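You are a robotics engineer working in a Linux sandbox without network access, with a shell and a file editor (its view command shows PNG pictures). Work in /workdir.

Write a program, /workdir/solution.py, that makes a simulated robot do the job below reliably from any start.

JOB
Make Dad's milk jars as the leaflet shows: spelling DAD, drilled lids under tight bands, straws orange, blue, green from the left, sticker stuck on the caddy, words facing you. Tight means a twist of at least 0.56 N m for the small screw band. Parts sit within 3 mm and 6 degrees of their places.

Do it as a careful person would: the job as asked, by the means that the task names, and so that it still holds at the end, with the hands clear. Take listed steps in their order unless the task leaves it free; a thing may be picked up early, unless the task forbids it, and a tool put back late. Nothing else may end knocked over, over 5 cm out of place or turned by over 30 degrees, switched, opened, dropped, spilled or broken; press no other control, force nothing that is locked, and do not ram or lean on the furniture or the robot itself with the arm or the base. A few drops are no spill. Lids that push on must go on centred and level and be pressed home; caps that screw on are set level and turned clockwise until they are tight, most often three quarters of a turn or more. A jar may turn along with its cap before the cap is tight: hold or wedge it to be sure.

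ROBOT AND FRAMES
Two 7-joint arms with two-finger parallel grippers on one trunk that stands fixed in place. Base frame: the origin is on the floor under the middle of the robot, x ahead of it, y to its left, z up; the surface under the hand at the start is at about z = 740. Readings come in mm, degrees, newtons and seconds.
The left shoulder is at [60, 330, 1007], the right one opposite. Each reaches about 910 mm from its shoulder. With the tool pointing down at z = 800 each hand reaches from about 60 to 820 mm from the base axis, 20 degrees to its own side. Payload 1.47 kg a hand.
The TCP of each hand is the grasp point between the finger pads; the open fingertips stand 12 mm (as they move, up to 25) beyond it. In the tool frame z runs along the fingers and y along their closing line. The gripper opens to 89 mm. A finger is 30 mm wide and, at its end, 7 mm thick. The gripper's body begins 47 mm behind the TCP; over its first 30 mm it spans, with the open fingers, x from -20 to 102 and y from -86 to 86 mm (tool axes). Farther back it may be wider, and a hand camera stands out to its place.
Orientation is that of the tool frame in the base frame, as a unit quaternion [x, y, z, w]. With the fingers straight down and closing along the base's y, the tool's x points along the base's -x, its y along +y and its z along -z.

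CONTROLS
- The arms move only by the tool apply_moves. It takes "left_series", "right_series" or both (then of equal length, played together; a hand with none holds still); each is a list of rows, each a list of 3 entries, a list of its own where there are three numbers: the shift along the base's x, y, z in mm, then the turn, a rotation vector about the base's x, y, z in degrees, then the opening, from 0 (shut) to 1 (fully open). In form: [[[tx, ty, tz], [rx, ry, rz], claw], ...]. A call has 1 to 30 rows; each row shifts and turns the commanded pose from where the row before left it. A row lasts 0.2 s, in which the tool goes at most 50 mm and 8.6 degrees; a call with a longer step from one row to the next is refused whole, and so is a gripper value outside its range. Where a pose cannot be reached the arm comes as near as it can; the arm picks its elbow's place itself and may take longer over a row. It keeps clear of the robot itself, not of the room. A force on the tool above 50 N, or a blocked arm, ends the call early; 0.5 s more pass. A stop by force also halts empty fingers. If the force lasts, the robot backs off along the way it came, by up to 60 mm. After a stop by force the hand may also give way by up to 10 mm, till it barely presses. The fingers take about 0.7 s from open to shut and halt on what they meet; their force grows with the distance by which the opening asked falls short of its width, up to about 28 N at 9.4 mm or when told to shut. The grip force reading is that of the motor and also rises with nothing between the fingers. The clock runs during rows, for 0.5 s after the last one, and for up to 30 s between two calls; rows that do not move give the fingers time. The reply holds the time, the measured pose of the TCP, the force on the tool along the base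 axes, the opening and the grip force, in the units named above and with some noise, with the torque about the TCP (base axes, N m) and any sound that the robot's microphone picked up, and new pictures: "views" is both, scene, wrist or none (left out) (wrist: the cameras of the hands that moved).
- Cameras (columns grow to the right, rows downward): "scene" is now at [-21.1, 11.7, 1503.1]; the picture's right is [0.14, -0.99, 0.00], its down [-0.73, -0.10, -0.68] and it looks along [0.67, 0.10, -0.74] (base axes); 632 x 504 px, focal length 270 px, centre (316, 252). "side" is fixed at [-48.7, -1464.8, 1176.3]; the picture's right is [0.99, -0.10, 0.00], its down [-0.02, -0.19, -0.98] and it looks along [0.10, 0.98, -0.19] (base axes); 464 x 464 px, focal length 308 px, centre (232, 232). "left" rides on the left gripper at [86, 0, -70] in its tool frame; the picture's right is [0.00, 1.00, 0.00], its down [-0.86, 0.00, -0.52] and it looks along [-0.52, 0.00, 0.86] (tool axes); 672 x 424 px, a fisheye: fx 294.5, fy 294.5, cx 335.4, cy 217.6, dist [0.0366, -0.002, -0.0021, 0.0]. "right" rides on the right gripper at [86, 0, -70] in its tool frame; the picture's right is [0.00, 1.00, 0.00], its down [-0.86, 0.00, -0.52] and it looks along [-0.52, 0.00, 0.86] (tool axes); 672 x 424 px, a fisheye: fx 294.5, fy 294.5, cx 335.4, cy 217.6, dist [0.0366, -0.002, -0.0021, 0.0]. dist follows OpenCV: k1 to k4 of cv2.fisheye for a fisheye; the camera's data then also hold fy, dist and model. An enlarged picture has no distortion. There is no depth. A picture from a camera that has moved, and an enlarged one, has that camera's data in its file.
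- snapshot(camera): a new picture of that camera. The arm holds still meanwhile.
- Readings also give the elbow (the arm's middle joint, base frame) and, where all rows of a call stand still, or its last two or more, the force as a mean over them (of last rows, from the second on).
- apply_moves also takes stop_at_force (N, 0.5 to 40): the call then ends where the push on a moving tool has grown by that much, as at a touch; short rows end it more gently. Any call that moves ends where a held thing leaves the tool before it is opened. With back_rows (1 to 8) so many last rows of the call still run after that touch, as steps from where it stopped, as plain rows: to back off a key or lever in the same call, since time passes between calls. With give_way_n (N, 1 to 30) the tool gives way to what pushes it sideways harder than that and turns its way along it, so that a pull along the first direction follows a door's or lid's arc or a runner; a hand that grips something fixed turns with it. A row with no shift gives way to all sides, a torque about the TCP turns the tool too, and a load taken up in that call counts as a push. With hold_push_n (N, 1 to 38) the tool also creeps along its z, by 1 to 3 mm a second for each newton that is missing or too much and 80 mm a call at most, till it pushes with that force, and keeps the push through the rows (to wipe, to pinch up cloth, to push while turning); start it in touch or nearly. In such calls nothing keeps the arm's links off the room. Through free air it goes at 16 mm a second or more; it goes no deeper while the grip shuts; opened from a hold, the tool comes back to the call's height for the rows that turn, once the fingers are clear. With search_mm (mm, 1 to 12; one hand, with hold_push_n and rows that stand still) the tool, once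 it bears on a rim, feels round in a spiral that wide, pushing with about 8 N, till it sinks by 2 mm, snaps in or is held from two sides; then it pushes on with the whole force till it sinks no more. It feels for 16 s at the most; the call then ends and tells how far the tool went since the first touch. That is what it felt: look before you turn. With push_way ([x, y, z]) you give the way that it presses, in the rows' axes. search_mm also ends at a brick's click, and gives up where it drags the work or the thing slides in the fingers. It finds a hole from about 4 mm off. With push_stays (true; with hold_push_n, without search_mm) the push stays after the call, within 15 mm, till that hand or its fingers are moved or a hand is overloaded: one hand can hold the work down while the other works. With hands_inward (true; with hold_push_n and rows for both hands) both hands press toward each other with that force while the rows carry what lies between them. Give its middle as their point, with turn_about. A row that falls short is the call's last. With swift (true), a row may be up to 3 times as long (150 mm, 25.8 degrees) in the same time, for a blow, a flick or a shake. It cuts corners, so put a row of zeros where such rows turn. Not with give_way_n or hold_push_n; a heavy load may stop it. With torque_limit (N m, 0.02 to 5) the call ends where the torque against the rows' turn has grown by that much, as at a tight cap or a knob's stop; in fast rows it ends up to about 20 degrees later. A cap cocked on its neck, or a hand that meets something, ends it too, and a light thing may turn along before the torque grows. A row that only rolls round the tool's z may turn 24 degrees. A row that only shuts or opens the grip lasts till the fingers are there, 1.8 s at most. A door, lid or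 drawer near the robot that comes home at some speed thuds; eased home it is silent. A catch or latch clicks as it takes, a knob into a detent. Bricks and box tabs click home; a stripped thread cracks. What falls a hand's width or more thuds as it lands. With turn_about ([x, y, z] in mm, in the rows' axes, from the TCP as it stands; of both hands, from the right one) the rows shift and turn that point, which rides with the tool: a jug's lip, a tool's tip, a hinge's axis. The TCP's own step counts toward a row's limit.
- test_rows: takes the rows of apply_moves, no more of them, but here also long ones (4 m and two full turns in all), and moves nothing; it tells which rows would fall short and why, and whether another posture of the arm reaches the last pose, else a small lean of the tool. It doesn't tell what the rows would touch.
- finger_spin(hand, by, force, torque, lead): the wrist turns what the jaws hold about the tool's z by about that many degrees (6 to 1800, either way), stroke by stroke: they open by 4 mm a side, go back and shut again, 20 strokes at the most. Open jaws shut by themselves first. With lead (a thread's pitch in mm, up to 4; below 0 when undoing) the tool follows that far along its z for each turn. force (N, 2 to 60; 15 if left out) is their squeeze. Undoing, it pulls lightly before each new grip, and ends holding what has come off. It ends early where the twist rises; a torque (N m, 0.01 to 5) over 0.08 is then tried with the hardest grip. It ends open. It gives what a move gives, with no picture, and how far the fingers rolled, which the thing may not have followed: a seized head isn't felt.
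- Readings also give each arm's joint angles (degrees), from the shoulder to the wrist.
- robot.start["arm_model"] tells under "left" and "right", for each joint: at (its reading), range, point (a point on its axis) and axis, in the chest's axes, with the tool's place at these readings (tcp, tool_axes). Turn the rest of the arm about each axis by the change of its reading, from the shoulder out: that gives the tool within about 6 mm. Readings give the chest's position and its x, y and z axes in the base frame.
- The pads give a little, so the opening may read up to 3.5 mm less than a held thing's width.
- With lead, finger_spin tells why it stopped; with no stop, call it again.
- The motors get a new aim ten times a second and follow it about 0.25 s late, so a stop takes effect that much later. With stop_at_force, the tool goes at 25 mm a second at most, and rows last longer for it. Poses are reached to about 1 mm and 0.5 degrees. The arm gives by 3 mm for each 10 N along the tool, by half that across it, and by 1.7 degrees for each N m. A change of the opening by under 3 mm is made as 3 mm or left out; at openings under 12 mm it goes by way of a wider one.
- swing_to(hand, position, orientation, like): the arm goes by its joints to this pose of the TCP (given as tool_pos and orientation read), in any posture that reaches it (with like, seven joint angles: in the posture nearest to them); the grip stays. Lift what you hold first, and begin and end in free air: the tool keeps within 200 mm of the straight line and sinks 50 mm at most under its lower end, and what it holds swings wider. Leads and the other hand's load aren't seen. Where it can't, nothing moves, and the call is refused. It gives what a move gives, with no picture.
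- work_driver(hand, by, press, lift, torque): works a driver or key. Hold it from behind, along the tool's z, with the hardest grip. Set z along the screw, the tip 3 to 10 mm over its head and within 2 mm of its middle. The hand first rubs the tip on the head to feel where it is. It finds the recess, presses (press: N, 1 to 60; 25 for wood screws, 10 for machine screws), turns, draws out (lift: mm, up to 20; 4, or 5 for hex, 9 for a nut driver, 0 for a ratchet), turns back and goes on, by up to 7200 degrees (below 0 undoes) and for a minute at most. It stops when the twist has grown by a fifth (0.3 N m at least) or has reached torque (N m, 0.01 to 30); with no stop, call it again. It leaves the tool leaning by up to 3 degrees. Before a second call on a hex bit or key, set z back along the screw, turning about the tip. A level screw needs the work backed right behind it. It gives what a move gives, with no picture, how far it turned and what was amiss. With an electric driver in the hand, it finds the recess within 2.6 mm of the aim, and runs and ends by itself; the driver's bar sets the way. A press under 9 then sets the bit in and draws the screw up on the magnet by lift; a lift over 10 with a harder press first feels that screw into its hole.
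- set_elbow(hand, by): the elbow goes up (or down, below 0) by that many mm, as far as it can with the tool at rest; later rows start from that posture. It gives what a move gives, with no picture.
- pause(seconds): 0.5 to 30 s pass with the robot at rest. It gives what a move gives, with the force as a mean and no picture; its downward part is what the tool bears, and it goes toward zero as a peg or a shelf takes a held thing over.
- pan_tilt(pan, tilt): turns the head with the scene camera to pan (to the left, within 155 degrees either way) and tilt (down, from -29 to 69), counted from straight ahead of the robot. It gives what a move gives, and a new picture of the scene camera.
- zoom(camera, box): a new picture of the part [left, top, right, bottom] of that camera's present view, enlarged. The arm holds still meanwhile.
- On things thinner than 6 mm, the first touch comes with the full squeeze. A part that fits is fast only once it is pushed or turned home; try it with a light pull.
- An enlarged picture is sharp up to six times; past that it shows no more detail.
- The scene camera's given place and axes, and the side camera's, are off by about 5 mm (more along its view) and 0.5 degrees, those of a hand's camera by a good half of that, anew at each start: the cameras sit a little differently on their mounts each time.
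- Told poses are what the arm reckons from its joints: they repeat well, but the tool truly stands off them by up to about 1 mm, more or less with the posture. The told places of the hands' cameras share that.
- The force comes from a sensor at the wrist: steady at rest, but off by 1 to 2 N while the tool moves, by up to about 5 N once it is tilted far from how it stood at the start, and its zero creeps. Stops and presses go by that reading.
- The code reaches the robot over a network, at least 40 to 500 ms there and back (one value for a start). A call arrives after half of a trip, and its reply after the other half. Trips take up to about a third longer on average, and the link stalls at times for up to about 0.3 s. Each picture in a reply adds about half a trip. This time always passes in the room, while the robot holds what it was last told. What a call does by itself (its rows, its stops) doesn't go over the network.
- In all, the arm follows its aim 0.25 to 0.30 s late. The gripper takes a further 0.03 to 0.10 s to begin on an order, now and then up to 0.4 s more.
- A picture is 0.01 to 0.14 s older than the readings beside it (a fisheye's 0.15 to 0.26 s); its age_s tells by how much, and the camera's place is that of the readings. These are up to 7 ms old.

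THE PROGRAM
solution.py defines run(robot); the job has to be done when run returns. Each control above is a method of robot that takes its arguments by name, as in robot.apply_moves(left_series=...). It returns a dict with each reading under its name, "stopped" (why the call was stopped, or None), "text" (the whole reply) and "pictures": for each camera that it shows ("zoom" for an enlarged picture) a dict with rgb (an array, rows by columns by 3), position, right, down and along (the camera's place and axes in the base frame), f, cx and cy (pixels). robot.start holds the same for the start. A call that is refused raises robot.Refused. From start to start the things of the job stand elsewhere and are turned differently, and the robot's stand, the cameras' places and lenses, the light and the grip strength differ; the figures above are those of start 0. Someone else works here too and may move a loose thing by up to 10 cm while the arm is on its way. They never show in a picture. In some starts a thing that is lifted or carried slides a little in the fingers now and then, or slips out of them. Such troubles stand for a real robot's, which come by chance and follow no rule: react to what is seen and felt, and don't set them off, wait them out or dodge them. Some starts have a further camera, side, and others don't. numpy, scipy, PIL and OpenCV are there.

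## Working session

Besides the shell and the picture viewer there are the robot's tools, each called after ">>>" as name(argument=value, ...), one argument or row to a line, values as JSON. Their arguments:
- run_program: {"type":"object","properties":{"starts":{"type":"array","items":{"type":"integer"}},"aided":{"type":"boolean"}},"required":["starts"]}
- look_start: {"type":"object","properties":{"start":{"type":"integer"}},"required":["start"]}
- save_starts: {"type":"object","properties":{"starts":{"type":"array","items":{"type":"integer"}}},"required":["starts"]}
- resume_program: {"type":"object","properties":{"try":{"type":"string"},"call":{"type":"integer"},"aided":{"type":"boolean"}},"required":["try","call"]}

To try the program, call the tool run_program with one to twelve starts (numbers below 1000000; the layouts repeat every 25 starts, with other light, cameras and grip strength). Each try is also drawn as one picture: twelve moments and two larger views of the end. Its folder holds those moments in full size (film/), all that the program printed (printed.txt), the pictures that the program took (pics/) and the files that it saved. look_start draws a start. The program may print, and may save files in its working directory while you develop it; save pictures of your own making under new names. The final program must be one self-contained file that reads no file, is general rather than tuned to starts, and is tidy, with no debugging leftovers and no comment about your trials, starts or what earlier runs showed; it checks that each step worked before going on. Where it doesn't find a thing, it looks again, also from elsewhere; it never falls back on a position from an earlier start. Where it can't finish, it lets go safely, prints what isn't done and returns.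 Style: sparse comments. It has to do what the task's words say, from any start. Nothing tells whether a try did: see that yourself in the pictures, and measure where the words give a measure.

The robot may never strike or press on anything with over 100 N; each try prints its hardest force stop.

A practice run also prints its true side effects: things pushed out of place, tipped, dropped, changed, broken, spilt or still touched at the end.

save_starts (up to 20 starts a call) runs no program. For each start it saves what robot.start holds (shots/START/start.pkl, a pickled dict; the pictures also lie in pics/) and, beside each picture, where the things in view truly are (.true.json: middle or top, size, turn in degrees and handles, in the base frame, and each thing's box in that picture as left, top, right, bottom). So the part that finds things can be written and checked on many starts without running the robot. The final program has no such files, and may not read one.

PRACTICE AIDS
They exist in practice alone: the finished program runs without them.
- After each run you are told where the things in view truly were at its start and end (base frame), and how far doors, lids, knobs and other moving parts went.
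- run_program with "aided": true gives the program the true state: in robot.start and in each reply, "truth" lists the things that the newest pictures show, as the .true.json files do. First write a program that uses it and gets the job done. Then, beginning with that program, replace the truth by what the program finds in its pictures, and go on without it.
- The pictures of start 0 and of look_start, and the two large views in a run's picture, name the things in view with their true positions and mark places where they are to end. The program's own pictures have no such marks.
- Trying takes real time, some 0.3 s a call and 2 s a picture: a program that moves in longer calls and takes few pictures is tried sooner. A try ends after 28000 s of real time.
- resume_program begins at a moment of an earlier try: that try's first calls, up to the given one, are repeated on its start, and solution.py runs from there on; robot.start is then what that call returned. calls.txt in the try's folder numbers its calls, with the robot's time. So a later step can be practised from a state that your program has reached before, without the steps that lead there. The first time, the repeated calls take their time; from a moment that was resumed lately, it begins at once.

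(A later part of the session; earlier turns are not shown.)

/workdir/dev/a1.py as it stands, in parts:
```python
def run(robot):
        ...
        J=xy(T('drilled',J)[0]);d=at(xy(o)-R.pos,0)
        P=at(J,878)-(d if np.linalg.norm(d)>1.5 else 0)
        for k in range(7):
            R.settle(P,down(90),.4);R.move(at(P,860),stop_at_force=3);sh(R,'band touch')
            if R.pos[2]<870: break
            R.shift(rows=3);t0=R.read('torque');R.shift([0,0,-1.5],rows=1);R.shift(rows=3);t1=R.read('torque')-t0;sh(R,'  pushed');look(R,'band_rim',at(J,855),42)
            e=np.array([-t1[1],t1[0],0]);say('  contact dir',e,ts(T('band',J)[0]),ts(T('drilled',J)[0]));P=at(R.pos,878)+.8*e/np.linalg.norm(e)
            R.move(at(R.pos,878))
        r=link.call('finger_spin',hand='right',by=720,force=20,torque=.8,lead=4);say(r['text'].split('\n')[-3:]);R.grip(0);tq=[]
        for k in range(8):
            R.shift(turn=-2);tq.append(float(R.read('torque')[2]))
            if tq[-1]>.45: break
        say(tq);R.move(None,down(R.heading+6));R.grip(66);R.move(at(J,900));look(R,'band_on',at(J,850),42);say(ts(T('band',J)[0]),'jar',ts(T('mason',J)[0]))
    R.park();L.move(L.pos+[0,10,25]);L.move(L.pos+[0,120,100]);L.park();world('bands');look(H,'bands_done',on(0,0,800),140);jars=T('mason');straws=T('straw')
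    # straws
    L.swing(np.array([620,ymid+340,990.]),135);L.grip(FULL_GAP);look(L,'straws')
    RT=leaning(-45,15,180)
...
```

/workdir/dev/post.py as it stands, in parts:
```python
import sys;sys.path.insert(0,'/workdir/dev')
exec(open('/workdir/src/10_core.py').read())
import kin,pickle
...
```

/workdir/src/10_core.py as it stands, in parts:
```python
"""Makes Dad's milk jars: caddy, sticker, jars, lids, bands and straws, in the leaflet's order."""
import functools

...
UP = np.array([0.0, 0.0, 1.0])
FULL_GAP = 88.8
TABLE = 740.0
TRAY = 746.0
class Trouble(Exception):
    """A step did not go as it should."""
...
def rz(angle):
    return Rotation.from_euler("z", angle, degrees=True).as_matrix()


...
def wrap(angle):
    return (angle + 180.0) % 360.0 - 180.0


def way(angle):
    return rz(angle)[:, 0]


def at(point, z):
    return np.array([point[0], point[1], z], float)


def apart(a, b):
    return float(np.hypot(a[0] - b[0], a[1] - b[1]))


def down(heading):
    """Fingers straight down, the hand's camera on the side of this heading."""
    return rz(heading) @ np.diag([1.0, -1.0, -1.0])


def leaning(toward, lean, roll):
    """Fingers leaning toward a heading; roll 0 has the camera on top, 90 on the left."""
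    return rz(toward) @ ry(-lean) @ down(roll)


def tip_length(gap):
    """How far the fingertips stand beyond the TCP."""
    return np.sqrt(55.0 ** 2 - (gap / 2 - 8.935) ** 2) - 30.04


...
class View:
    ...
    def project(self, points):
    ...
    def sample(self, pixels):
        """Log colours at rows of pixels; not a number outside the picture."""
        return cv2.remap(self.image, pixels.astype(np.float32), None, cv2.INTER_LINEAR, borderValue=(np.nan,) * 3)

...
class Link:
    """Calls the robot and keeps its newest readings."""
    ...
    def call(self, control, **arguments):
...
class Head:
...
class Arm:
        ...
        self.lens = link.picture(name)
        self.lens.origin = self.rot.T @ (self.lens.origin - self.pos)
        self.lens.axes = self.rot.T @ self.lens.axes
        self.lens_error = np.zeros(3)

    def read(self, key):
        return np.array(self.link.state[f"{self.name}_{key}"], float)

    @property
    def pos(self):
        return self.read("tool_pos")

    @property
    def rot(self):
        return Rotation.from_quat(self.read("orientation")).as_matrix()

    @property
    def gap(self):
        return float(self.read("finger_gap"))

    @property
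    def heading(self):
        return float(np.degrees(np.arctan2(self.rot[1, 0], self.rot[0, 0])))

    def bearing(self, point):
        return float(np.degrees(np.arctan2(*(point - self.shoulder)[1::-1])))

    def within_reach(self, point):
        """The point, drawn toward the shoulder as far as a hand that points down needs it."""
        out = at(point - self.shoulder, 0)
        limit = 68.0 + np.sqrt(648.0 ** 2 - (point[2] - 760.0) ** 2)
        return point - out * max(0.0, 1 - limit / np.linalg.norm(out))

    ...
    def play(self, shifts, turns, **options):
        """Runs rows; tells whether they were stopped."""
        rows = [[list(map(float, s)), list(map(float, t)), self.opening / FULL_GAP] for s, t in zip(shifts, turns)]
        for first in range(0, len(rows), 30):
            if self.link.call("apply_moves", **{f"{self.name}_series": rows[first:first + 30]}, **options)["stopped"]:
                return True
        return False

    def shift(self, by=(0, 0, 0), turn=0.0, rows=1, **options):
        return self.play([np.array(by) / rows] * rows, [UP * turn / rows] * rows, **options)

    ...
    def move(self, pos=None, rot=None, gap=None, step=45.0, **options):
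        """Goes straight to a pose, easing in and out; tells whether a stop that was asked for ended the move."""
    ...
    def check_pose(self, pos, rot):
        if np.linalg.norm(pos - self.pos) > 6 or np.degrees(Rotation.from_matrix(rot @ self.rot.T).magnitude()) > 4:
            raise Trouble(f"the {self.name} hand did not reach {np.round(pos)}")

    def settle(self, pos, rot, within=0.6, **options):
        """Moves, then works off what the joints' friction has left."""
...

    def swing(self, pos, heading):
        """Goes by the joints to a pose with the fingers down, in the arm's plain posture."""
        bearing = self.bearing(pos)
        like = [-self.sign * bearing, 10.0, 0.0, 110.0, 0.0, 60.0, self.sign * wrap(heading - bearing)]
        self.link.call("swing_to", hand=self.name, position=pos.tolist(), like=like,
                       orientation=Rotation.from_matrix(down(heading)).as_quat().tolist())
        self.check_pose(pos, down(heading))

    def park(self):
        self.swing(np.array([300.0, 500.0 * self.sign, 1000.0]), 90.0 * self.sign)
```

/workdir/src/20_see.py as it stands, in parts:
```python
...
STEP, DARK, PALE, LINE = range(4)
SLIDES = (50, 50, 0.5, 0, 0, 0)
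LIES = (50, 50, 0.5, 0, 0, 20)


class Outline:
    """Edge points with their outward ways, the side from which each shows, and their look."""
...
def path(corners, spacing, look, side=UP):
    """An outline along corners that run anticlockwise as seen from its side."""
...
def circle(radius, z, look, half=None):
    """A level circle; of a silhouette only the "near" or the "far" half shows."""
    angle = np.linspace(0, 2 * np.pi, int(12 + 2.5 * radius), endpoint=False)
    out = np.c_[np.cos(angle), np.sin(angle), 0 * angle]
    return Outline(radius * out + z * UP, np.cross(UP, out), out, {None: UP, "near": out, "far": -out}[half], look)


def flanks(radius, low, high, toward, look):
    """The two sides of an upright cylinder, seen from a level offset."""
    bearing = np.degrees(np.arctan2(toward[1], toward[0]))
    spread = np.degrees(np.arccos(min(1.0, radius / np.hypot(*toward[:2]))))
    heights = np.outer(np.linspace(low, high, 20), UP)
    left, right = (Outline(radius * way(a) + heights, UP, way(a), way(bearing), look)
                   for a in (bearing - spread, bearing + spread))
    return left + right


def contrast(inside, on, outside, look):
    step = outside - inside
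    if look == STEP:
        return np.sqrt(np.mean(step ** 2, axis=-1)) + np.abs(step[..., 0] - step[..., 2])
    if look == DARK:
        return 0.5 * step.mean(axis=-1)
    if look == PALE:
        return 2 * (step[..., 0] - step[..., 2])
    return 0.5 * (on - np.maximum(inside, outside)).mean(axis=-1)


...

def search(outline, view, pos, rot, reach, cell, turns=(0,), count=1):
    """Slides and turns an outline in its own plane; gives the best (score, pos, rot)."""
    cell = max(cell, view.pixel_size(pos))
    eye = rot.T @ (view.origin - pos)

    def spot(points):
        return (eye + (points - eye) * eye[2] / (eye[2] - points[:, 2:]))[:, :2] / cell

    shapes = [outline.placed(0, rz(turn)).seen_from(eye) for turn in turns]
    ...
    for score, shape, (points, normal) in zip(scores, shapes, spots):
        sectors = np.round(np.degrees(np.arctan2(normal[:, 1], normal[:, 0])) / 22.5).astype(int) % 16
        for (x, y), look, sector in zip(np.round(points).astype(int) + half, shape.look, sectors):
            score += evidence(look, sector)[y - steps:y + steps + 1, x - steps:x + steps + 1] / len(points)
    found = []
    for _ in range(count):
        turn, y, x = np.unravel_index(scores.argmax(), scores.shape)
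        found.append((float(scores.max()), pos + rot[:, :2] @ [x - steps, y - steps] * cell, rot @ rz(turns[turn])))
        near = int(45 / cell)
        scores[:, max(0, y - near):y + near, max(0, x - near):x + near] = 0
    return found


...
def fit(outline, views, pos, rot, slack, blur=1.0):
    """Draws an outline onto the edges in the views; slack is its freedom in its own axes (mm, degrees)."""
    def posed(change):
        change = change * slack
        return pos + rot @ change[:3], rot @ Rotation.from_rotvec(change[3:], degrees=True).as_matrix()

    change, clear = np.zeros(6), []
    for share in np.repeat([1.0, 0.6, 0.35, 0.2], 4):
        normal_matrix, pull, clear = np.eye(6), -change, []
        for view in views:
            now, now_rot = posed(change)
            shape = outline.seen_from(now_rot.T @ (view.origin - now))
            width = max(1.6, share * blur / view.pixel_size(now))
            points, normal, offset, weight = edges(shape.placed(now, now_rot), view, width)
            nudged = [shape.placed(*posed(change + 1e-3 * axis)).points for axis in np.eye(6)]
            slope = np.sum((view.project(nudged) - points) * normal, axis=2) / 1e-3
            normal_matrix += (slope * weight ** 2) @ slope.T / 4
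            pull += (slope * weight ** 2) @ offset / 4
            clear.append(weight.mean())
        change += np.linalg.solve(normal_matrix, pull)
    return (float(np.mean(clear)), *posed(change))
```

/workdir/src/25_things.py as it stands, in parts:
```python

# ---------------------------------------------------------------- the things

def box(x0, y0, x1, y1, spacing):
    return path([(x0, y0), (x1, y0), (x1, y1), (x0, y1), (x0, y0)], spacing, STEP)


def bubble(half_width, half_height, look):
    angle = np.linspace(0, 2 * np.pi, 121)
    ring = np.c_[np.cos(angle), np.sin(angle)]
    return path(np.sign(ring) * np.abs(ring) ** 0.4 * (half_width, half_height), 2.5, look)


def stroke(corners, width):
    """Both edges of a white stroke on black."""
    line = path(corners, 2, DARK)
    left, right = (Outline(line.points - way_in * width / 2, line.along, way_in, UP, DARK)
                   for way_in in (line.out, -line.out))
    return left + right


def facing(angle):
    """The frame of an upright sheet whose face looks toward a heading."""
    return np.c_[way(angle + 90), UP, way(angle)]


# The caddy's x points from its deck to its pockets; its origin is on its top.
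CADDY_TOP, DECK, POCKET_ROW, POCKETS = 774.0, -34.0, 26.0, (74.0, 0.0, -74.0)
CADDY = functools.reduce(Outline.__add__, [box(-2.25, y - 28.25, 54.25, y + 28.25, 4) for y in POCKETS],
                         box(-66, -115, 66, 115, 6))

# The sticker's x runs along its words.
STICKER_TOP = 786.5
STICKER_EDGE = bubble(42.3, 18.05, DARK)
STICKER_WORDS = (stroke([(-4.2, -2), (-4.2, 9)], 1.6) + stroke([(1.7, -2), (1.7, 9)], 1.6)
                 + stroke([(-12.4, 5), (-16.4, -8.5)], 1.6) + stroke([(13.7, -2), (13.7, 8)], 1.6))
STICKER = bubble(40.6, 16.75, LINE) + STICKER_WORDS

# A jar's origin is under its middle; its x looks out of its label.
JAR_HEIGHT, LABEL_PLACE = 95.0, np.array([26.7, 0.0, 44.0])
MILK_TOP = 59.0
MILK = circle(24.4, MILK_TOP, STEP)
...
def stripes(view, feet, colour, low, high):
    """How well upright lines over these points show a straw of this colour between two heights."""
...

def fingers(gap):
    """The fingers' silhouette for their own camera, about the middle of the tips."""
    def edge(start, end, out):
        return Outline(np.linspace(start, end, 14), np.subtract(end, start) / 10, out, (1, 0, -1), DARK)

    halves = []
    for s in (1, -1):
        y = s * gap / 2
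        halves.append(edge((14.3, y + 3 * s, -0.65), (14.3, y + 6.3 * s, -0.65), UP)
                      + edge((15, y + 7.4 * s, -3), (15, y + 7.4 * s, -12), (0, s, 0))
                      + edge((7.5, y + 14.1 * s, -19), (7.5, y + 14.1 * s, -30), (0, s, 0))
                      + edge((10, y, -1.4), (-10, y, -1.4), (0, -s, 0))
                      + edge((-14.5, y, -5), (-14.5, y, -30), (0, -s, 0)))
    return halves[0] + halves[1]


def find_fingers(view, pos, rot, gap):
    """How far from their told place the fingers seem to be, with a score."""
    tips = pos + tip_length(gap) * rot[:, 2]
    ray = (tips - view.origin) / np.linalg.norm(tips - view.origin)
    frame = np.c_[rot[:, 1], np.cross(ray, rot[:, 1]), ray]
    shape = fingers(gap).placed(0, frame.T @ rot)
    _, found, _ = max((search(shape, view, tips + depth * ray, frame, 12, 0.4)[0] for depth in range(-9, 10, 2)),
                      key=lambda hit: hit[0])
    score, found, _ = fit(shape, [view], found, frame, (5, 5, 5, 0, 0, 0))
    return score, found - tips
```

```bash
cd /workdir && python3 - <<'E'
s=open('/workdir/src/25_things.py').read()
fing=s[s.index('def fingers(gap)'):].rstrip()+'\n'
new='''

# ---------------------------------------------------------------- the things

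class Kind:
    """A sort of thing: its outline from afar, its outline for a first close search, and its parts for the fit."""

    def __init__(self, name, radius, heights, rough, flat, parts, turns=(0,), tile=480):
        self.name, self.radius, self.heights, self.turns, self.tile = name, radius, heights, turns, tile
        self.rough, self.flat, self.parts = rough, flat, parts
        self.outline = functools.reduce(Outline.__add__, parts)
        self.cell = max(0.6, radius / 45)

    def fit(self, view, pos, rot, slack, blur=1.0):
        """Like fit; the score is that of the part that shows worst."""
        _, pos, rot = fit(self.outline, [view], pos, rot, slack, blur)
        return min(fit(part, [view], pos, rot, 0, 0)[0] for part in self.parts), pos, rot

    def spot(self, view, guesses, rot, reach, tilt=0):
        """The best (score, pos, rot) within reach of the guesses."""
        turns = (0,) if len(self.turns) == 1 else np.arange(-8, 9, 2)
        hits = [hit for guess in guesses for hit in search(self.flat, view, guess, rot, reach, self.cell, turns, 3, 8)]
        slack = (3, 3, 2, tilt, tilt, 3 * (len(turns) > 1))
        return best(self.fit(view, pos, rot, slack, 2 * self.cell) for _, pos, rot in ranked(hits)[:4])

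    def scan(self, view, middle):
        """Likely places within 240 mm of a point, seen from afar."""
        hits = []
        offsets = np.arange(-240, 240, self.tile) + self.tile / 2
        for centre in (at(middle, self.heights[0]) + (x, y, 0) for x in offsets for y in offsets):
            hits += search(self.rough, view, centre, rz(azimuth(centre - view.origin)), self.tile / 2,
                           max(1.5, self.cell), self.turns, 5, 45)
        return hits


def box(x0, y0, x1, y1, spacing):
    return path([(x0, y0), (x1, y0), (x1, y1), (x0, y1), (x0, y0)], spacing, STEP)


def bubble(half_width, half_height, look):
    angle = np.linspace(0, 2 * np.pi, 121)
    ring = np.c_[np.cos(angle), np.sin(angle)]
    return path(np.sign(ring) * np.abs(ring) ** 0.4 * (half_width, half_height), 2.5, look)


def strokes(width, *lines):
    """Both edges of white strokes on black."""
    line = functools.reduce(Outline.__add__, (path(corners, 2, DARK) for corners in lines))
    left, right = (Outline(line.points - inward * width / 2, line.along, inward, UP, DARK)
                   for inward in (line.out, -line.out))
    return left + right


def facing(angle):
    """The frame of an upright sheet whose face looks toward a heading."""
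    return np.c_[way(angle + 90), UP, way(angle)]


# The caddy's origin is on its top; its x points from the deck to the pockets.
CADDY_TOP, POCKET_FLOOR, DECK, POCKET_ROW, POCKETS = 774.0, 752.0, -34.0, 26.0, (74.0, 0.0, -74.0)
CADDY_EDGES = functools.reduce(Outline.__add__, [box(-2.25, y - 28.25, 54.25, y + 28.25, 4) for y in POCKETS],
                               box(-66, -115, 66, 115, 6))
CADDY = Kind("caddy", 133, [CADDY_TOP], CADDY_EDGES, CADDY_EDGES, [CADDY_EDGES], range(0, 360, 3))

# The sticker's x runs along its words.
STICKER_EDGE = bubble(42.3, 18, DARK)
WORDS = strokes(1.6, [(-4.2, -2), (-4.2, 9)], [(1.7, -2), (1.7, 9)], [(-12.4, 5), (-16.4, -8.5)], [(13.7, -2), (13.7, 8)],
                [(5, -2), (5, 8)], [(-31.1, -2), (-31.1, 3)], [(-26.2, -2), (-26.2, 3)], [(-20.9, -2), (-20.9, 3)])
STICKER = Kind("sticker", 46, [786.5], STICKER_EDGE, STICKER_EDGE + WORDS, [bubble(40.6, 16.75, LINE), WORDS],
               range(-132, -23, 6))

# A jar's origin is on its milk, this high over its foot; its x looks out of its label.
MILK_HEIGHT, MOUTH, LABEL_PLACE = 59.0, 36.0, np.array([26.7, 0.0, -15.0])
MILK = circle(24.4, 0, STEP) + circle(24.4, 0, PALE, "far")
GLASS = circle(22.5, MOUTH, PALE, "far")
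JAR = Kind("jar", 35, [TRAY + MILK_HEIGHT, TABLE + MILK_HEIGHT],
           circle(24, 0, PALE, "far") + GLASS + flanks(24.5, -47, 1, -700 * way(0), PALE) + circle(24, -52, PALE, "near"),
           MILK, [MILK + GLASS], tile=120)
LABELS = {"A": bubble(18.2, 17.4, DARK) + strokes(2.7, [(-8.7, -10.5), (-1.2, 8)], [(8.7, -10.5), (1.2, 8)]),
          "D": bubble(16.3, 17.4, DARK) + strokes(2.7, [(-5.5, -9), (-5.5, 9)], [
              (-2, -10.3), (2.5, -8.2), (5.5, -4.5), (6.6, 0), (5.7, 4.7), (2.6, 8.8), (-2, 10.8)])}

# Lids and bands have their origin on their top.
LID_DEPTH, BAND_DEPTH = 3.0, 14.0
RIM = circle(22.7, 0, STEP, "far") + circle(22.7, -2.6, STEP, "near")
HOLE = circle(4.9, -1.3, STEP, "near") + circle(4.9, -2.8, STEP, "far")
LID = Kind("lid", 24, [761.0, TRAY + LID_DEPTH, TABLE + LID_DEPTH, CADDY_TOP + LID_DEPTH],
           circle(22.7, -1, PALE) + RIM + HOLE + HOLE, RIM + HOLE, [RIM, HOLE])
INNER, OUTER = circle(19.45, 0, STEP), circle(24.05, 0, STEP)
BAND = Kind("band", 26, [TRAY + BAND_DEPTH, TABLE + BAND_DEPTH, CADDY_TOP + BAND_DEPTH],
            circle(24.05, 0, PALE) + INNER, INNER + OUTER, [INNER, OUTER])
SHUT_TOP = Kind("lid under its band", 26, [], None, OUTER + HOLE + HOLE, [OUTER + INNER, HOLE.placed(-UP)])

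# A straw's colour is known by how red, green and blue swing along its stripes.
STRAW_LENGTH, STRIPE = 150.0, 18.75
STRAW_COLOURS = {"orange": (0.06, 0.39, 0.92), "blue": (0.84, 0.51, 0.18), "green": (0.72, 0.33, 0.61)}


def search_straw(view, top, length, colour, reach, cell):
    """The best (score, top) for an upright straw of this colour that shows over this length."""
    steps = np.arange(-reach, reach, cell)
    depths = np.arange(2, length, 2.5)
    hits = []
    for x in steps[::2]:
        tops = top + np.c_[np.full_like(steps, x), steps, 0 * steps]
        tones = view.sample(view.project(tops[:, None] - depths[:, None] * UP))
        swing = np.exp(2j * np.pi * depths / STRIPE) @ (tones - tones.mean(axis=1, keepdims=True)) / len(depths)
        matched = np.abs(swing @ STRAW_COLOURS[colour])
        scores = np.nan_to_num(matched - 3 * np.sqrt(np.abs(np.sum(np.abs(swing) ** 2, axis=1) - matched ** 2)))
        hits.append((float(scores.max()), tops[scores.argmax()]))
    return best(hits)


def straw_axis(views, point, low, high):
    """From two views of a straw's sides between two heights over a point: a score, its place there, its direction."""
    scores, normals = [], []
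    for view in views:
        frame = facing(azimuth(view.origin - point))
        middle = point + UP * (low + high) / 2
        sides = flanks(3.5, (low - high) / 2, (high - low) / 2, view.origin - point, STEP).placed(0, frame.T)
        _, pos, frame = search(sides, view, middle, frame, 12, 0.5, np.arange(-12, 12.1, 1))[0]
        score, pos, frame = fit(sides, [view], pos, frame, (2, 0, 0, 0, 0, 2))
        scores.append(score)
        normals.append(unit(np.cross(pos - view.origin, frame[:, 1])))
    axis = unit(np.cross(*normals))
    place = np.linalg.solve([*normals, UP], [*(n @ view.origin for n, view in zip(normals, views)), point[2]])
    return min(scores), place, axis * np.sign(axis[2])


def read_label(view, milk):
    """The best (score, letter, frame of the jar) for the label of the jar that stands here."""
    hits = []
    for letter, label in LABELS.items():
        tries = [search(label, view, milk + rz(angle) @ LABEL_PLACE, facing(angle), 6, 0.6)[0]
                 for angle in azimuth(view.origin - milk) + np.arange(-57, 58, 3)]
        for _, pos, frame in ranked(tries)[:4]:
            score, _, frame = fit(label, [view], pos, frame, (2, 2, 2, 0, 3, 0))
            hits.append((score, letter, frame @ facing(0).T))
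    return best(hits)


'''
open('/workdir/src/25_things.py','w').write(new+fing.replace('''max((search(shape, view, tips + depth * ray, frame, 12, 0.4)[0] for depth in range(-9, 10, 2)),
                      key=lambda hit: hit[0])''','''best(search(shape, view, tips + depth * ray, frame, 12, 0.4)[0] for depth in range(-9, 10, 2))''').replace('''(tips - view.origin) / np.linalg.norm(tips - view.origin)''','unit(tips - view.origin)'))
s=open('/workdir/src/20_see.py').read()
s=s.replace('''SLIDES = (50, 50, 0.5, 0, 0, 0)
LIES = (50, 50, 0.5, 0, 0, 20)
''','')
s=s.replace("turns=(0,), count=1):","turns=(0,), count=1, spacing=0):").replace("near = int(45 / cell)","near = int(spacing / cell)")
s=s.replace("bearing = np.degrees(np.arctan2(toward[1], toward[0]))","bearing = azimuth(toward)")
s=s.replace('''def contrast(''','''def ranked(hits):
    return sorted(hits, key=lambda hit: -hit[0])


def best(hits):
    return ranked(hits)[0]


def contrast(''')
s=s.replace("for share in np.repeat([1.0, 0.6, 0.35, 0.2], 4):","for share in np.repeat([1.0, 0.6, 0.35, 0.2], 4) if blur else [0.0]:")
open('/workdir/src/20_see.py','w').write(s)
s=open('/workdir/src/10_core.py').read()
s=s.replace('''def at(point, z):''','''def azimuth(vector):
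    return float(np.degrees(np.arctan2(vector[1], vector[0])))


def yaw(rot):
    return azimuth(rot[:, 0])


def unit(vector):
    return vector / np.linalg.norm(vector)


def angle_between(a, b):
    return float(np.degrees(np.arctan2(np.linalg.norm(np.cross(a, b)), a @ b)))


def turning(a, b):
    """The least turn that takes one direction into another."""
    return Rotation.align_vectors([b], [a])[0].as_matrix()


def at(point, z):''')
s=s.replace('''    @property
    def heading(self):
        return float(np.degrees(np.arctan2(self.rot[1, 0], self.rot[0, 0])))

    def bearing(self, point):
        return float(np.degrees(np.arctan2(*(point - self.shoulder)[1::-1])))
''','''    @property
    def holding(self):
        return self.opening == 0 and self.gap > 0.2

    def bearing(self, point):
        return azimuth(point - self.shoulder)

    def easier_side(self, start, start_yaw, goal, goal_yaw):
        """The heading, as counted from a thing's own, that turns the wrist least when the thing is carried."""
        def cost(side):
            first, last = wrap(start_yaw + side - self.bearing(start)), wrap(goal_yaw + side - self.bearing(goal))
            return abs(first - last) + 1000 * (max(abs(first), abs(last)) > 155)

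        return min((90, -90), key=cost)
''')
s=s.replace('''    def swing(self, pos, heading):
        """Goes by the joints to a pose with the fingers down, in the arm's plain posture."""
        bearing = self.bearing(pos)
        like = [-self.sign * bearing, 10.0, 0.0, 110.0, 0.0, 60.0, self.sign * wrap(heading - bearing)]
        self.link.call("swing_to", hand=self.name, position=pos.tolist(), like=like,
                       orientation=Rotation.from_matrix(down(heading)).as_quat().tolist())
        self.check_pose(pos, down(heading))

    def park(self):
        self.swing(np.array([300.0, 500.0 * self.sign, 1000.0]), 90.0 * self.sign)
''','''    def touch(self, z, force, step=5.0):
        """Goes straight down to a height; tells whether something stopped it."""
        return self.move(at(self.pos, z), step=step, stop_at_force=force)

    def rise(self, z, step=45.0):
        self.move(at(self.pos, max(z, self.pos[2])), step=step)

    def press(self, force, slant, **options):
        """Pushes down; the slant toward the shoulder offsets the sideways give of the arm."""
        push_way = -slant * way(self.bearing(self.pos)) - UP
        self.shift(rows=8, hold_push_n=force, push_way=push_way.tolist(), **options)

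    def swing(self, pos, rot, like=None):
        """Goes by the joints to a pose, in the arm's plain posture unless another is given."""
        bearing = self.bearing(pos)
        like = like or [-self.sign * bearing, 10.0, 0.0, 110.0, 0.0, 60.0, self.sign * wrap(yaw(rot) - bearing)]
        self.link.call("swing_to", hand=self.name, position=pos.tolist(), like=like,
                       orientation=Rotation.from_matrix(rot).as_quat().tolist())
        self.check_pose(pos, rot)

    def park(self):
        place = np.array([300.0, 500.0 * self.sign, 1000.0])
        if np.linalg.norm(place - self.pos) > 6:
            self.swing(place, down(90 * self.sign))
''')
open('/workdir/src/10_core.py','w').write(s)
E
cat > src/30_job.py <<'E'


# ---------------------------------------------------------------- the job

HOME = np.array([428.0, -5.0, CADDY_TOP])
WORD = dict(zip(POCKETS, "DAD"))
STRAWS = dict(zip(POCKETS, ("orange", "blue", "green")))
JAR_TOP = POCKET_FLOOR + MILK_HEIGHT + MOUTH
LID_TOP = JAR_TOP + 2
TIGHT = 0.56
SURE = 0.42
TRIES = 5
OVERHEAD = 78.0
SIDEWAYS_POSTURE = [25.0, 47.0, -15.0, 151.0, 5.0, -82.0, 105.0]


class Held:
    """A thing between the fingers: where it sits in the tool's frame, and where the camera sees it there."""

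    def __init__(self, arm, kind, pos, width):
        self.arm, self.kind, self.width = arm, kind, width
        score, seen, _ = kind.spot(arm.look(pos, kind.radius + 15), [pos], np.eye(3), 6)
        if score < 0.7 * SURE:
            raise Trouble(f"the {kind.name} is not between the fingers")
        self.offset, self.seen, self.frame = arm.rot.T @ (pos - arm.pos), arm.rot.T @ (seen - arm.pos), arm.rot.T
        arm.grip(0)
        self.feel()

    def feel(self):
        if abs(self.arm.gap - self.width) > 3:
            raise Trouble(f"the {self.kind.name} is not in the hand")

    def look(self):
        """Follows any slide in the fingers."""
        self.feel()
        arm, kind = self.arm, self.kind
        pos, rot = arm.pos + arm.rot @ self.seen, arm.rot @ self.frame
        view = arm.look(pos, kind.radius + 15)
        score, now, now_rot = kind.fit(view, pos, rot, (2, 2, 0, 0, 0, 0), 1.5)
        if score < SURE or abs((now - pos) @ arm.rot[:, 0]) > 0.8:
            guesses = [pos + depth * arm.rot[:, 2] for depth in (-3, 0, 3, 6, 10, 14)]
            score, now, now_rot = best([(score + 0.03, now, now_rot), kind.spot(view, guesses, rot, 12, tilt=3)])
        if score < 0.7 * SURE:
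            raise Trouble(f"the {kind.name} has slid in the fingers")
        slide = arm.rot.T @ (now - pos)
        self.offset, self.seen, self.frame = self.offset + slide, self.seen + slide, arm.rot.T @ now_rot

    def bring(self, pos, heading, within=0.4):
        """Brings the thing, level, to a place."""
        rot = down(heading)
        rot = turning(rot @ self.frame[:, 2], UP) @ rot
        self.arm.settle(pos - rot @ self.offset, rot, within, step=20)

    @property
    def pos(self):
        return self.arm.pos + self.arm.rot @ self.offset

    def lower(self, z, force, step=5.0):
        """Lowers the thing toward a height till it bears; gives the height that it came to."""
        self.arm.touch(self.arm.pos[2] + z - self.pos[2], force, step)
        self.feel()
        return self.pos[2]


class Job:
    def __init__(self, robot):
        self.link = Link(robot)
        self.left, self.right = Arm(self.link, "left"), Arm(self.link, "right")
        self.head = Head(self.link)
        self.caddy_pos, self.caddy_rot = HOME, np.eye(3)
        self.leads = {}
        self.filled = []
        self.steadied = False
        self.tries = 0
        self.faults = []

    def steps(self):
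        yield "checking the hands' cameras", self.calibrate
        yield "turning the caddy to the front", self.place_caddy
        yield "the sticker", self.stick_sticker
        for number in range(len(POCKETS)):
            yield f"jar {number + 1}", self.place_jar
        for number, y in enumerate(POCKETS):
            yield f"lid {number + 1}", functools.partial(self.place_lid, y)
        for number, y in enumerate(POCKETS):
            yield f"band {number + 1}", functools.partial(self.place_band, y)
            yield f"tightening band {number + 1}", functools.partial(self.tighten, y)
        for y in POCKETS[::-1]:
            yield f"the {STRAWS[y]} straw", functools.partial(self.place_straw, y)
        yield "the last look", self.inspect

    def attempt(self, name, step):
        for self.tries in range(TRIES):
            try:
                step()
                return True
            except Trouble as trouble:
                print(f"{name}: {trouble}")
                self.let_go()
        return False

    def let_go(self):
        """Sets down what is held and clears the hands."""
        self.steadied = False
        self.leads.clear()
        for arm in (self.right, self.left):
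            with contextlib.suppress(Trouble):
                if arm.holding:
                    arm.touch(TABLE + 15, 3)
                    arm.grip(arm.gap + 16)
            with contextlib.suppress(Trouble):
                arm.shift(15 * UP, rows=3)
                arm.rise(935)
            with contextlib.suppress(Trouble):
                arm.park()

    # ------------------------------------------------------------ finding things

    def on_caddy(self, x, y, z):
        return at(self.caddy_pos + self.caddy_rot @ (x, y, 0), z)

    def over_caddy(self, pos, margin=0):
        return bool(np.all(np.abs(self.caddy_rot.T @ (pos - self.caddy_pos))[:2] < np.add((66, 115), margin)))

    def overview(self, arm=None):
        """Pictures of the whole top, by the head or else by a hand."""
        for y in (330, 0, -330):
            middle = np.array([590.0, y, 780.0])
            if arm is None:
                yield self.head.look(middle, 260), middle
            elif y * arm.sign >= 0:
                arm.swing(np.array([470.0, y, 1050.0]), down(0))
                yield arm.look(), middle

    def survey(self, kind, arm=None):
        """Likely places for things of a kind, the likeliest first."""
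        hits = []
        for hit in ranked(hit for view, middle in self.overview(arm) for hit in kind.scan(view, middle)):
            if hit[0] > SURE and all(apart(hit[1], other[1]) > 50 for other in hits):
                hits.append(hit)
        return hits

    def see(self, arm, kind, guesses, reach, rot=np.eye(3), tilt=0):
        view = arm.look(guesses[0], kind.radius + reach + 5)
        score, pos, rot = kind.spot(view, guesses, rot, reach, tilt)
        if score < SURE * (0.6 if kind is CADDY else 1):
            raise Trouble(f"the {kind.name} is not where it was")
        return pos, rot

    def look_down(self, arm, kind, guess, heading, z, reach=12):
        """Measures a thing from straight above, where its height doesn't matter."""
        for _ in range(2):
            arm.move(arm.within_reach(at(guess - OVERHEAD * way(heading), z)), down(heading))
            before, (guess, _) = guess, self.see(arm, kind, [guess], reach)
            if apart(before, guess) < 6:
                break
        return guess

    def find(self, arm, kind, examine):
        """Follows leads till one bears examining; when they run out, looks for new ones, at last from elsewhere."""
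        for eye in ("old leads", None, None, arm):
            if eye != "old leads":
                arm.park()
                hits = [hit for hit in self.survey(kind, eye) if not self.placed(kind, hit[1])]
                sure = [hit for hit in hits[:3] if hit[0] > 0.8 * hits[0][0]]
                self.leads[kind] = sorted(sure, key=lambda hit: hit[1][0] + abs(hit[1][1])) + hits[len(sure):4]
            while self.leads.get(kind):
                _, pos, rot = self.leads[kind].pop(0)
                if np.linalg.norm(arm.within_reach(at(pos, 780)) - at(pos, 780)) < 40:
                    with contextlib.suppress(Trouble):
                        return examine(pos, rot)
        raise Trouble(f"no {kind.name} was found")

    def placed(self, kind, pos):
        """Whether a lead, taken from afar at the height of the trays, points at the filled caddy."""
        return kind is not CADDY and any(apart(pos, self.on_caddy(POCKET_ROW + 35, y, 0)) < 60 for y in self.filled)

    def measure_caddy(self, arm, heading, reach=10):
        arm.move(arm.within_reach(at(self.on_caddy(DECK, 0, 0) + 30 * way(heading), 915)), down(heading))
        self.caddy_pos, self.caddy_rot = self.see(arm, CADDY, [self.caddy_pos], reach, self.caddy_rot)

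    def survey_caddy(self):
        """Finds the caddy anew, roughly."""
        self.left.park()
        self.right.park()
        hits = self.survey(CADDY) or self.survey(CADDY, self.left) or self.survey(CADDY, self.right)
        if not hits:
            raise Trouble("the caddy was not found")
        _, self.caddy_pos, self.caddy_rot = hits[0]

    def visit_caddy(self, arm):
        """Brings an empty hand over the caddy and measures it, wherever it has gone."""
        if self.tries:
            self.survey_caddy()
        heading = yaw(self.caddy_rot) + 90
        arm.swing(arm.within_reach(self.on_caddy(DECK, 0, 960)), down(heading))
        arm.grip(FULL_GAP)
        self.measure_caddy(arm, heading, 30)

    # ------------------------------------------------------------ the steps

    def calibrate(self):
        """The fingertips tell how each camera sits on its hand."""
        for arm in (self.left, self.right):
            place = np.array([390.0, (400.0 + 25 * self.tries) * arm.sign, 830.0])
            arm.swing(at(place, 950), down(90 * arm.sign))
            arm.move(place, gap=60)
            arm.shift(rows=2)
            score, error = find_fingers(arm.look(arm.pos + 5 * arm.rot[:, 2], 55), arm.pos, arm.rot, arm.gap)
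            if score < SURE:
                raise Trouble(f"the {arm.name} camera doesn't show the fingers")
            arm.lens_error -= arm.rot.T @ error
            arm.rise(950)

    def place_caddy(self):
        self.survey_caddy()
        goal = HOME + DECK * way(0)
        arm = self.left if self.on_caddy(DECK, 0, 0)[1] > 0 else self.right
        side = arm.easier_side(self.caddy_pos, yaw(self.caddy_rot), goal, 0)
        arm.swing(arm.within_reach(self.on_caddy(DECK, 0, 950)), down(yaw(self.caddy_rot) + side))
        arm.grip(84)
        self.measure_caddy(arm, yaw(self.caddy_rot) + side, 35)
        arm.settle(self.on_caddy(DECK, 0, 820), down(yaw(self.caddy_rot) + side), 1.5)
        self.see(arm, CADDY, [self.caddy_pos], 3, self.caddy_rot)
        if arm.touch(CADDY_TOP + 4, 6) or abs(arm.grip(0) - 64) > 3:
            arm.grip(84)
            raise Trouble("the fingers missed the caddy's deck")
        arm.rise(CADDY_TOP + 24, step=10)
        arm.move([goal[0], arm.pos[1], arm.pos[2]], step=30)
        arm.move(at(goal, arm.pos[2]), down(side), step=30)
        arm.touch(CADDY_TOP - 4, 5)
        arm.grip(84)
        arm.rise(860)
        self.caddy_pos, self.caddy_rot = HOME, np.eye(3)
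        self.measure_caddy(arm, side, 20)
        if apart(self.caddy_pos, HOME) > 12 or abs(yaw(self.caddy_rot)) > 2.5:
            raise Trouble("the caddy stands askew")
        arm.park()

    def stick_sticker(self):
        if self.tries:
            self.visit_caddy(self.left)
            self.left.park()
        self.peel_sticker()
        self.lay_sticker()
        self.press_sticker()

    def peel_sticker(self):
        """The right hand pinches the sticker's free edge; the left holds its tray down."""
        left, right = self.left, self.right

        def examine(pos, rot):
            right.swing(at(pos - 60 * way(0), 940), down(-90))
            right.move(at(pos, 880), gap=FULL_GAP)
            return self.see(right, STICKER, [pos], 35, rot)

        pos, rot = self.find(right, STICKER, examine)
        ahead, aside = rot[:, 1], -rot[:, 0]
        sideways = leaning(azimuth(ahead), 68, -90)
        right.move(at(pos - 70 * way(0), 990), gap=24)
        right.swing(at(pos - 90 * ahead, 925), sideways, SIDEWAYS_POSTURE)
        right.move(pos - 80 * ahead + 5 * aside + 55 * UP)
        pos, rot = self.see(right, STICKER, [pos], 8, rot)

        slanted = leaning(azimuth(ahead) - 65, 35, 0)
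        on_tray = at(pos + 6 * ahead + 71 * aside, TRAY) - tip_length(0) * slanted[:, 2]
        left.swing(np.array([450.0, pos[1] + 330, 950.0]), down(-65))
        left.move(on_tray + 80 * UP, slanted, gap=0)
        left.settle(on_tray + 14 * UP, slanted, 1.5)
        if not left.touch(on_tray[2] - 5, 4, 3) or left.pos[2] > on_tray[2] + 9:
            raise Trouble("the left hand missed the tray")
        left.press(18, 0.35, push_stays=True)

        pos, rot = self.see(right, STICKER, [pos], 8, rot)
        ahead, aside = rot[:, 1], -rot[:, 0]
        sideways = leaning(azimuth(ahead), 68, -90)
        pinch = at(pos - 8.7 * ahead + 4.5 * aside, 787.5) - tip_length(0) * sideways[:, 2]
        right.settle(pinch - 20 * ahead, sideways)
        if right.move(pinch, step=4, stop_at_force=5) and np.linalg.norm(right.pos - pinch) > 3:
            right.move(pinch - 30 * ahead)
            raise Trouble("the fingers met the sticker's block")
        self.sticker = right.rot.T @ (pos - right.pos), right.rot.T @ rot
        right.grip(0)
        right.shift(14 * UP, rows=7)
        right.shift(26 * UP, rows=5)
        left.shift(20 * UP, rows=2)
        left.rise(860)
        left.move([450.0, max(200.0, left.pos[1]), 950.0], down(-30))

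    def lay_sticker(self):
        """The far edge goes down first; the left fingers keep the sticker from following the right ones out."""
        left, right = self.left, self.right
        offset, frame = self.sticker
        sideways = leaning(yaw(self.caddy_rot), 68, -90)
        right.move(self.on_caddy(DECK, 0, 830) - sideways @ offset, sideways, step=25)
        right.move(self.on_caddy(DECK, 0, 795) - sideways @ offset, step=25)
        left.move(self.on_caddy(0, 0, 900), down(yaw(self.caddy_rot)), gap=FULL_GAP)
        self.caddy_pos, self.caddy_rot = self.see(left, CADDY, [self.caddy_pos], 12, self.caddy_rot)
        for clearance in (4, 4, 1.5, 1.5, 1.5):
            pos, rot = self.see(left, STICKER, [right.pos + right.rot @ offset], 10, right.rot @ frame, tilt=4)
            offset, frame = right.rot.T @ (pos - right.pos), right.rot.T @ rot
            turn = turning(rot[:, 0], -self.caddy_rot[:, 1])
            far_edge, goal = pos + 18 * rot[:, 1], self.on_caddy(DECK + 18, 0, CADDY_TOP + 0.5)
            if apart(far_edge, goal) < 0.6 and angle_between(rot[:, 0], -self.caddy_rot[:, 1]) < 0.7 and clearance < 2:
                break
            right.settle(goal + clearance * UP + turn @ (right.pos - far_edge), turn @ right.rot, 0.4)
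        right.settle(at(right.pos, right.pos[2] + goal[2] - (right.pos + right.rot @ (offset + 18 * frame[:, 1]))[2]),
                     right.rot, 0.4)

        near_edge = right.pos + right.rot @ (offset - 17.7 * frame[:, 1])
        near_edge += self.caddy_rot[:, 1] * (self.caddy_rot[:, 1] @ (right.pos - near_edge))
        behind = leaning(yaw(self.caddy_rot) + 180, 32, 180)
        stop = near_edge + (9 - tip_length(39)) * behind[:, 2] - 15 * behind[:, 0]
        left.move(stop - 50 * behind[:, 2] - 4 * behind[:, 0], behind, gap=39)
        left.settle(stop - 22 * behind[:, 2] - 4 * behind[:, 0], behind)
        left.move(stop - 4 * behind[:, 0], step=4, stop_at_force=3)
        left.move(stop + 1.5 * behind[:, 0], step=0.5, stop_at_force=1)

        right.opening = 6
        right.shift(3 * UP, rows=2)
        right.shift(rows=3)
        right.shift(-15 * right.rot[:, 2], rows=15)
        right.shift(-6 * self.caddy_rot[:, 0], rows=3)
        left.shift(-6 * behind[:, 0], rows=2)
        left.shift(-20 * behind[:, 2], rows=2)
        left.move(self.on_caddy(30, 60, 930), down(0))
        right.move(right.pos + (0, 0, 30))
        right.move(self.on_caddy(10, -130, 925))
        right.park()

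    def press_sticker(self):
        left = self.left
        heading = yaw(self.caddy_rot)
        left.move(self.on_caddy(DECK, 0, 820), down(heading), gap=0)
        for y in (0, 28, -28):
            left.move(self.on_caddy(DECK, y, 806))
            left.touch(790, 3, 3)
            left.press(25, 0.25)
            left.rise(806)
        left.move(self.on_caddy(0, 0, 900), gap=FULL_GAP)
        self.caddy_pos, self.caddy_rot = self.see(left, CADDY, [self.caddy_pos], 12, self.caddy_rot)
        place = self.on_caddy(DECK, 0, CADDY_TOP + 0.5)
        pos, rot = self.see(left, STICKER, [place], 15, self.caddy_rot @ rz(-90))
        if apart(pos, place) > 3 or angle_between(rot[:, 1], self.caddy_rot[:, 0]) > 6:
            self.faults.append(f"the sticker is stuck {apart(pos, place):.0f} mm off its place")

    def examine_jar(self, pos, _):
        """Goes round a jar till its label shows; gives its place, its frame and its pocket."""
        arm = self.left
        if arm.pos[2] > 950 or apart(arm.pos, pos) > 150:
            arm.rise(900)
            arm.swing(arm.within_reach(at(pos - 40 * way(0), 960)), down(arm.bearing(pos) + 150))
        for turn in (160, 70, -20, -110, 115, 25, -65, -155):
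            heading = arm.bearing(pos) + turn
            arm.move(arm.within_reach(at(pos + 15 * way(heading), 885)), down(heading), gap=FULL_GAP)
            view = arm.look(pos, 85)
            score, pos, _ = JAR.spot(view, [at(pos, z) for z in JAR.heights], np.eye(3), 50)
            if score < SURE or self.over_caddy(pos):
                break
            score, letter, rot = read_label(view, pos)
            free = [y for y in POCKETS[::-1] if WORD[y] == letter and y not in self.filled]
            if score > SURE and free:
                return pos, rot, free[0]
        raise Trouble("no jar with a label that is wanted")

    def place_jar(self):
        arm = self.left
        if self.tries:
            self.visit_caddy(arm)
        pos, rot, y = self.find(arm, JAR, self.examine_jar)
        front = yaw(self.caddy_rot) + 180
        side = arm.easier_side(pos, yaw(rot), self.on_caddy(POCKET_ROW, y, 0), front)
        pos = self.look_down(arm, JAR, pos, yaw(rot) + side, 885)
        pos[2] = min(JAR.heights, key=lambda z: abs(z - pos[2]))
        arm.settle(at(pos, 875), down(yaw(rot) + side), gap=72)
        self.see(arm, JAR, [pos], 4)
        if arm.touch(pos[2] + 11, 5):
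            raise Trouble("the fingers met the jar")
        jar = Held(arm, JAR, pos, 54.3)

        arm.rise(arm.pos[2] + TRAY + 16 - (pos[2] - MILK_HEIGHT), step=15)
        jar.look()
        before = self.on_caddy(-55, 190, arm.pos[2])
        arm.move([max(before[0], 440.0), arm.pos[1], arm.pos[2]], step=20)
        arm.move(before, down(front + side), step=20)
        jar.look()
        hover = CADDY_TOP + MILK_HEIGHT + 10
        jar.bring(at(before, hover), front + side, 2)
        jar.bring(self.on_caddy(-55, y, hover), front + side, 2)
        self.caddy_pos, self.caddy_rot = self.see(arm, CADDY, [self.caddy_pos], 12, self.caddy_rot)
        jar.look()
        jar.bring(self.on_caddy(POCKET_ROW, y, hover - 4), yaw(self.caddy_rot) + 180 + side)
        seat = POCKET_FLOOR + MILK_HEIGHT
        if jar.lower(seat - 8, 4) > seat + 8:
            arm.shift(rows=5, hold_push_n=6, search_mm=4)
            if jar.lower(seat - 8, 4) > seat + 8:
                arm.rise(arm.pos[2] + 8)
                jar.bring(self.on_caddy(-55, y, hover), front + side, 2)
                jar.bring(at(before, hover), front + side, 2)
                raise Trouble("the jar didn't go into its pocket")
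        arm.grip(70)
        arm.rise(890)
        self.filled.append(y)
        if len(self.filled) == len(POCKETS):
            arm.park()

    def fetch(self, kind, width, reach_down, hint=None):
        """Takes a lid or a band with the fingertips this far under its top, and brings it beside the jars."""
        arm = self.right
        heading = (90, 90, 135, -135, 160)[self.tries]

        def examine(pos, _):
            if arm.pos[2] > 950:
                arm.swing(arm.within_reach(at(pos - 50 * way(0), 930)), down(heading))
            arm.move(arm.within_reach(at(pos - 35 * way(heading), 885)), down(heading), gap=FULL_GAP)
            pos, _ = self.see(arm, kind, [at(pos, z) for z in kind.heights], 40)
            return self.look_down(arm, kind, pos, heading, 880 if self.over_caddy(pos, 100) else 835)

        pos = self.find(arm, kind, examine)
        pos[2] = min(kind.heights, key=lambda z: abs(z - pos[2]))
        held = self.take(kind, pos, heading, width, reach_down)
        arm.rise(arm.pos[2] + 20, step=10)
        arm.rise(822)
        if not self.over_caddy(pos, 100):
            arm.move(self.on_caddy(POCKET_ROW, -200, arm.pos[2]), down(90), step=30)
        arm.rise(897)
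        return held

    def take(self, kind, pos, heading, width, reach_down):
        arm = self.right
        grip = pos + (tip_length(width) - reach_down) * UP
        arm.settle(grip + 25 * UP, down(heading), 0.5, gap=width + 14)
        if arm.touch(grip[2], 3, 4):
            if arm.pos[2] > grip[2] + 1.5:
                raise Trouble(f"the fingers met something beside the {kind.name}")
            arm.shift(3 * UP)
        return Held(arm, kind, pos, width)

    def place_lid(self, y):
        arm = self.right
        if self.tries:
            self.visit_caddy(arm)
        lid = self.fetch(LID, 46.8, 5)
        milk = self.look_down(arm, JAR, self.on_caddy(POCKET_ROW, y, POCKET_FLOOR + MILK_HEIGHT), 90, 897)
        for _ in range(3):
            lid.look()
            lid.bring(at(milk, LID_TOP + 8), 90, 0.3)
            lid.lower(LID_TOP - 5, 2, 2)
            arm.grip(62)
            arm.rise(890)
            pos = self.look_down(arm, LID, at(milk, LID_TOP), 90, 897, 20)
            if apart(pos, milk) < 1.5:
                return
            lid = self.take(LID, at(pos, LID_TOP), 90, 46.8, 4)
            arm.rise(arm.pos[2] + 10, step=5)
        raise Trouble("the lid doesn't sit on the middle of its jar")

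    def steady_caddy(self):
        """The left hand leans on the caddy's corner, so that it doesn't turn with a band."""
        if self.steadied:
            return
        arm = self.left
        self.right.park()
        self.visit_caddy(arm)
        slanted = leaning(yaw(self.caddy_rot) - 85, 55, 90)
        corner = self.on_caddy(-48, 101, CADDY_TOP + 6) - tip_length(0) * slanted[:, 2]
        arm.move(corner + (0, 150, 130), down(5), gap=0)
        arm.move(corner + (0, 100, 80), slanted)
        arm.settle(corner + 12 * UP, slanted, 1)
        if not arm.touch(corner[2] - 12, 2, 3):
            raise Trouble("the left hand missed the caddy")
        arm.press(15, 0.25, push_stays=True)
        self.steadied = True

    def place_band(self, y):
        arm = self.right
        self.steady_caddy()
        band = self.fetch(BAND, 51.2, 10.7)
        lid = self.look_down(arm, LID, self.on_caddy(POCKET_ROW, y, LID_TOP), 90, 897)
        on_rim = LID_TOP + BAND_DEPTH
        for miss in range(8):
            band.look()
            band.bring(at(lid, on_rim + 4) + 0.7 * (miss > 0) * way(100 * miss), 90, 0.25)
            if band.lower(on_rim - 13, 3, 2) < on_rim - 5:
                return
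            arm.rise(arm.pos[2] + 6)
        raise Trouble("the band doesn't go over the lid")

    def tighten(self, y):
        arm = self.right
        if self.tries:
            self.steady_caddy()
            arm.swing(self.on_caddy(POCKET_ROW, y, 930), down(90))
            top = self.look_down(arm, BAND, self.on_caddy(POCKET_ROW, y, LID_TOP + 4), 90, 897)
            self.take(BAND, top, 90, 51.2, 10.7)
        self.link.call("finger_spin", hand="right", by=720, force=20, torque=0.8, lead=4)
        slack = arm.read("torque")[2]
        arm.grip(0)
        for _ in range(25):
            arm.shift(turn=-1.5)
            if arm.read("torque")[2] - slack > TIGHT + 0.06:
                break
        else:
            arm.grip(66)
            raise Trouble("the band isn't tight")
        # The jar has turned as far as its pocket lets it: back to the middle of its play.
        arm.move(None, rz(6.5) @ arm.rot)
        arm.grip(66)
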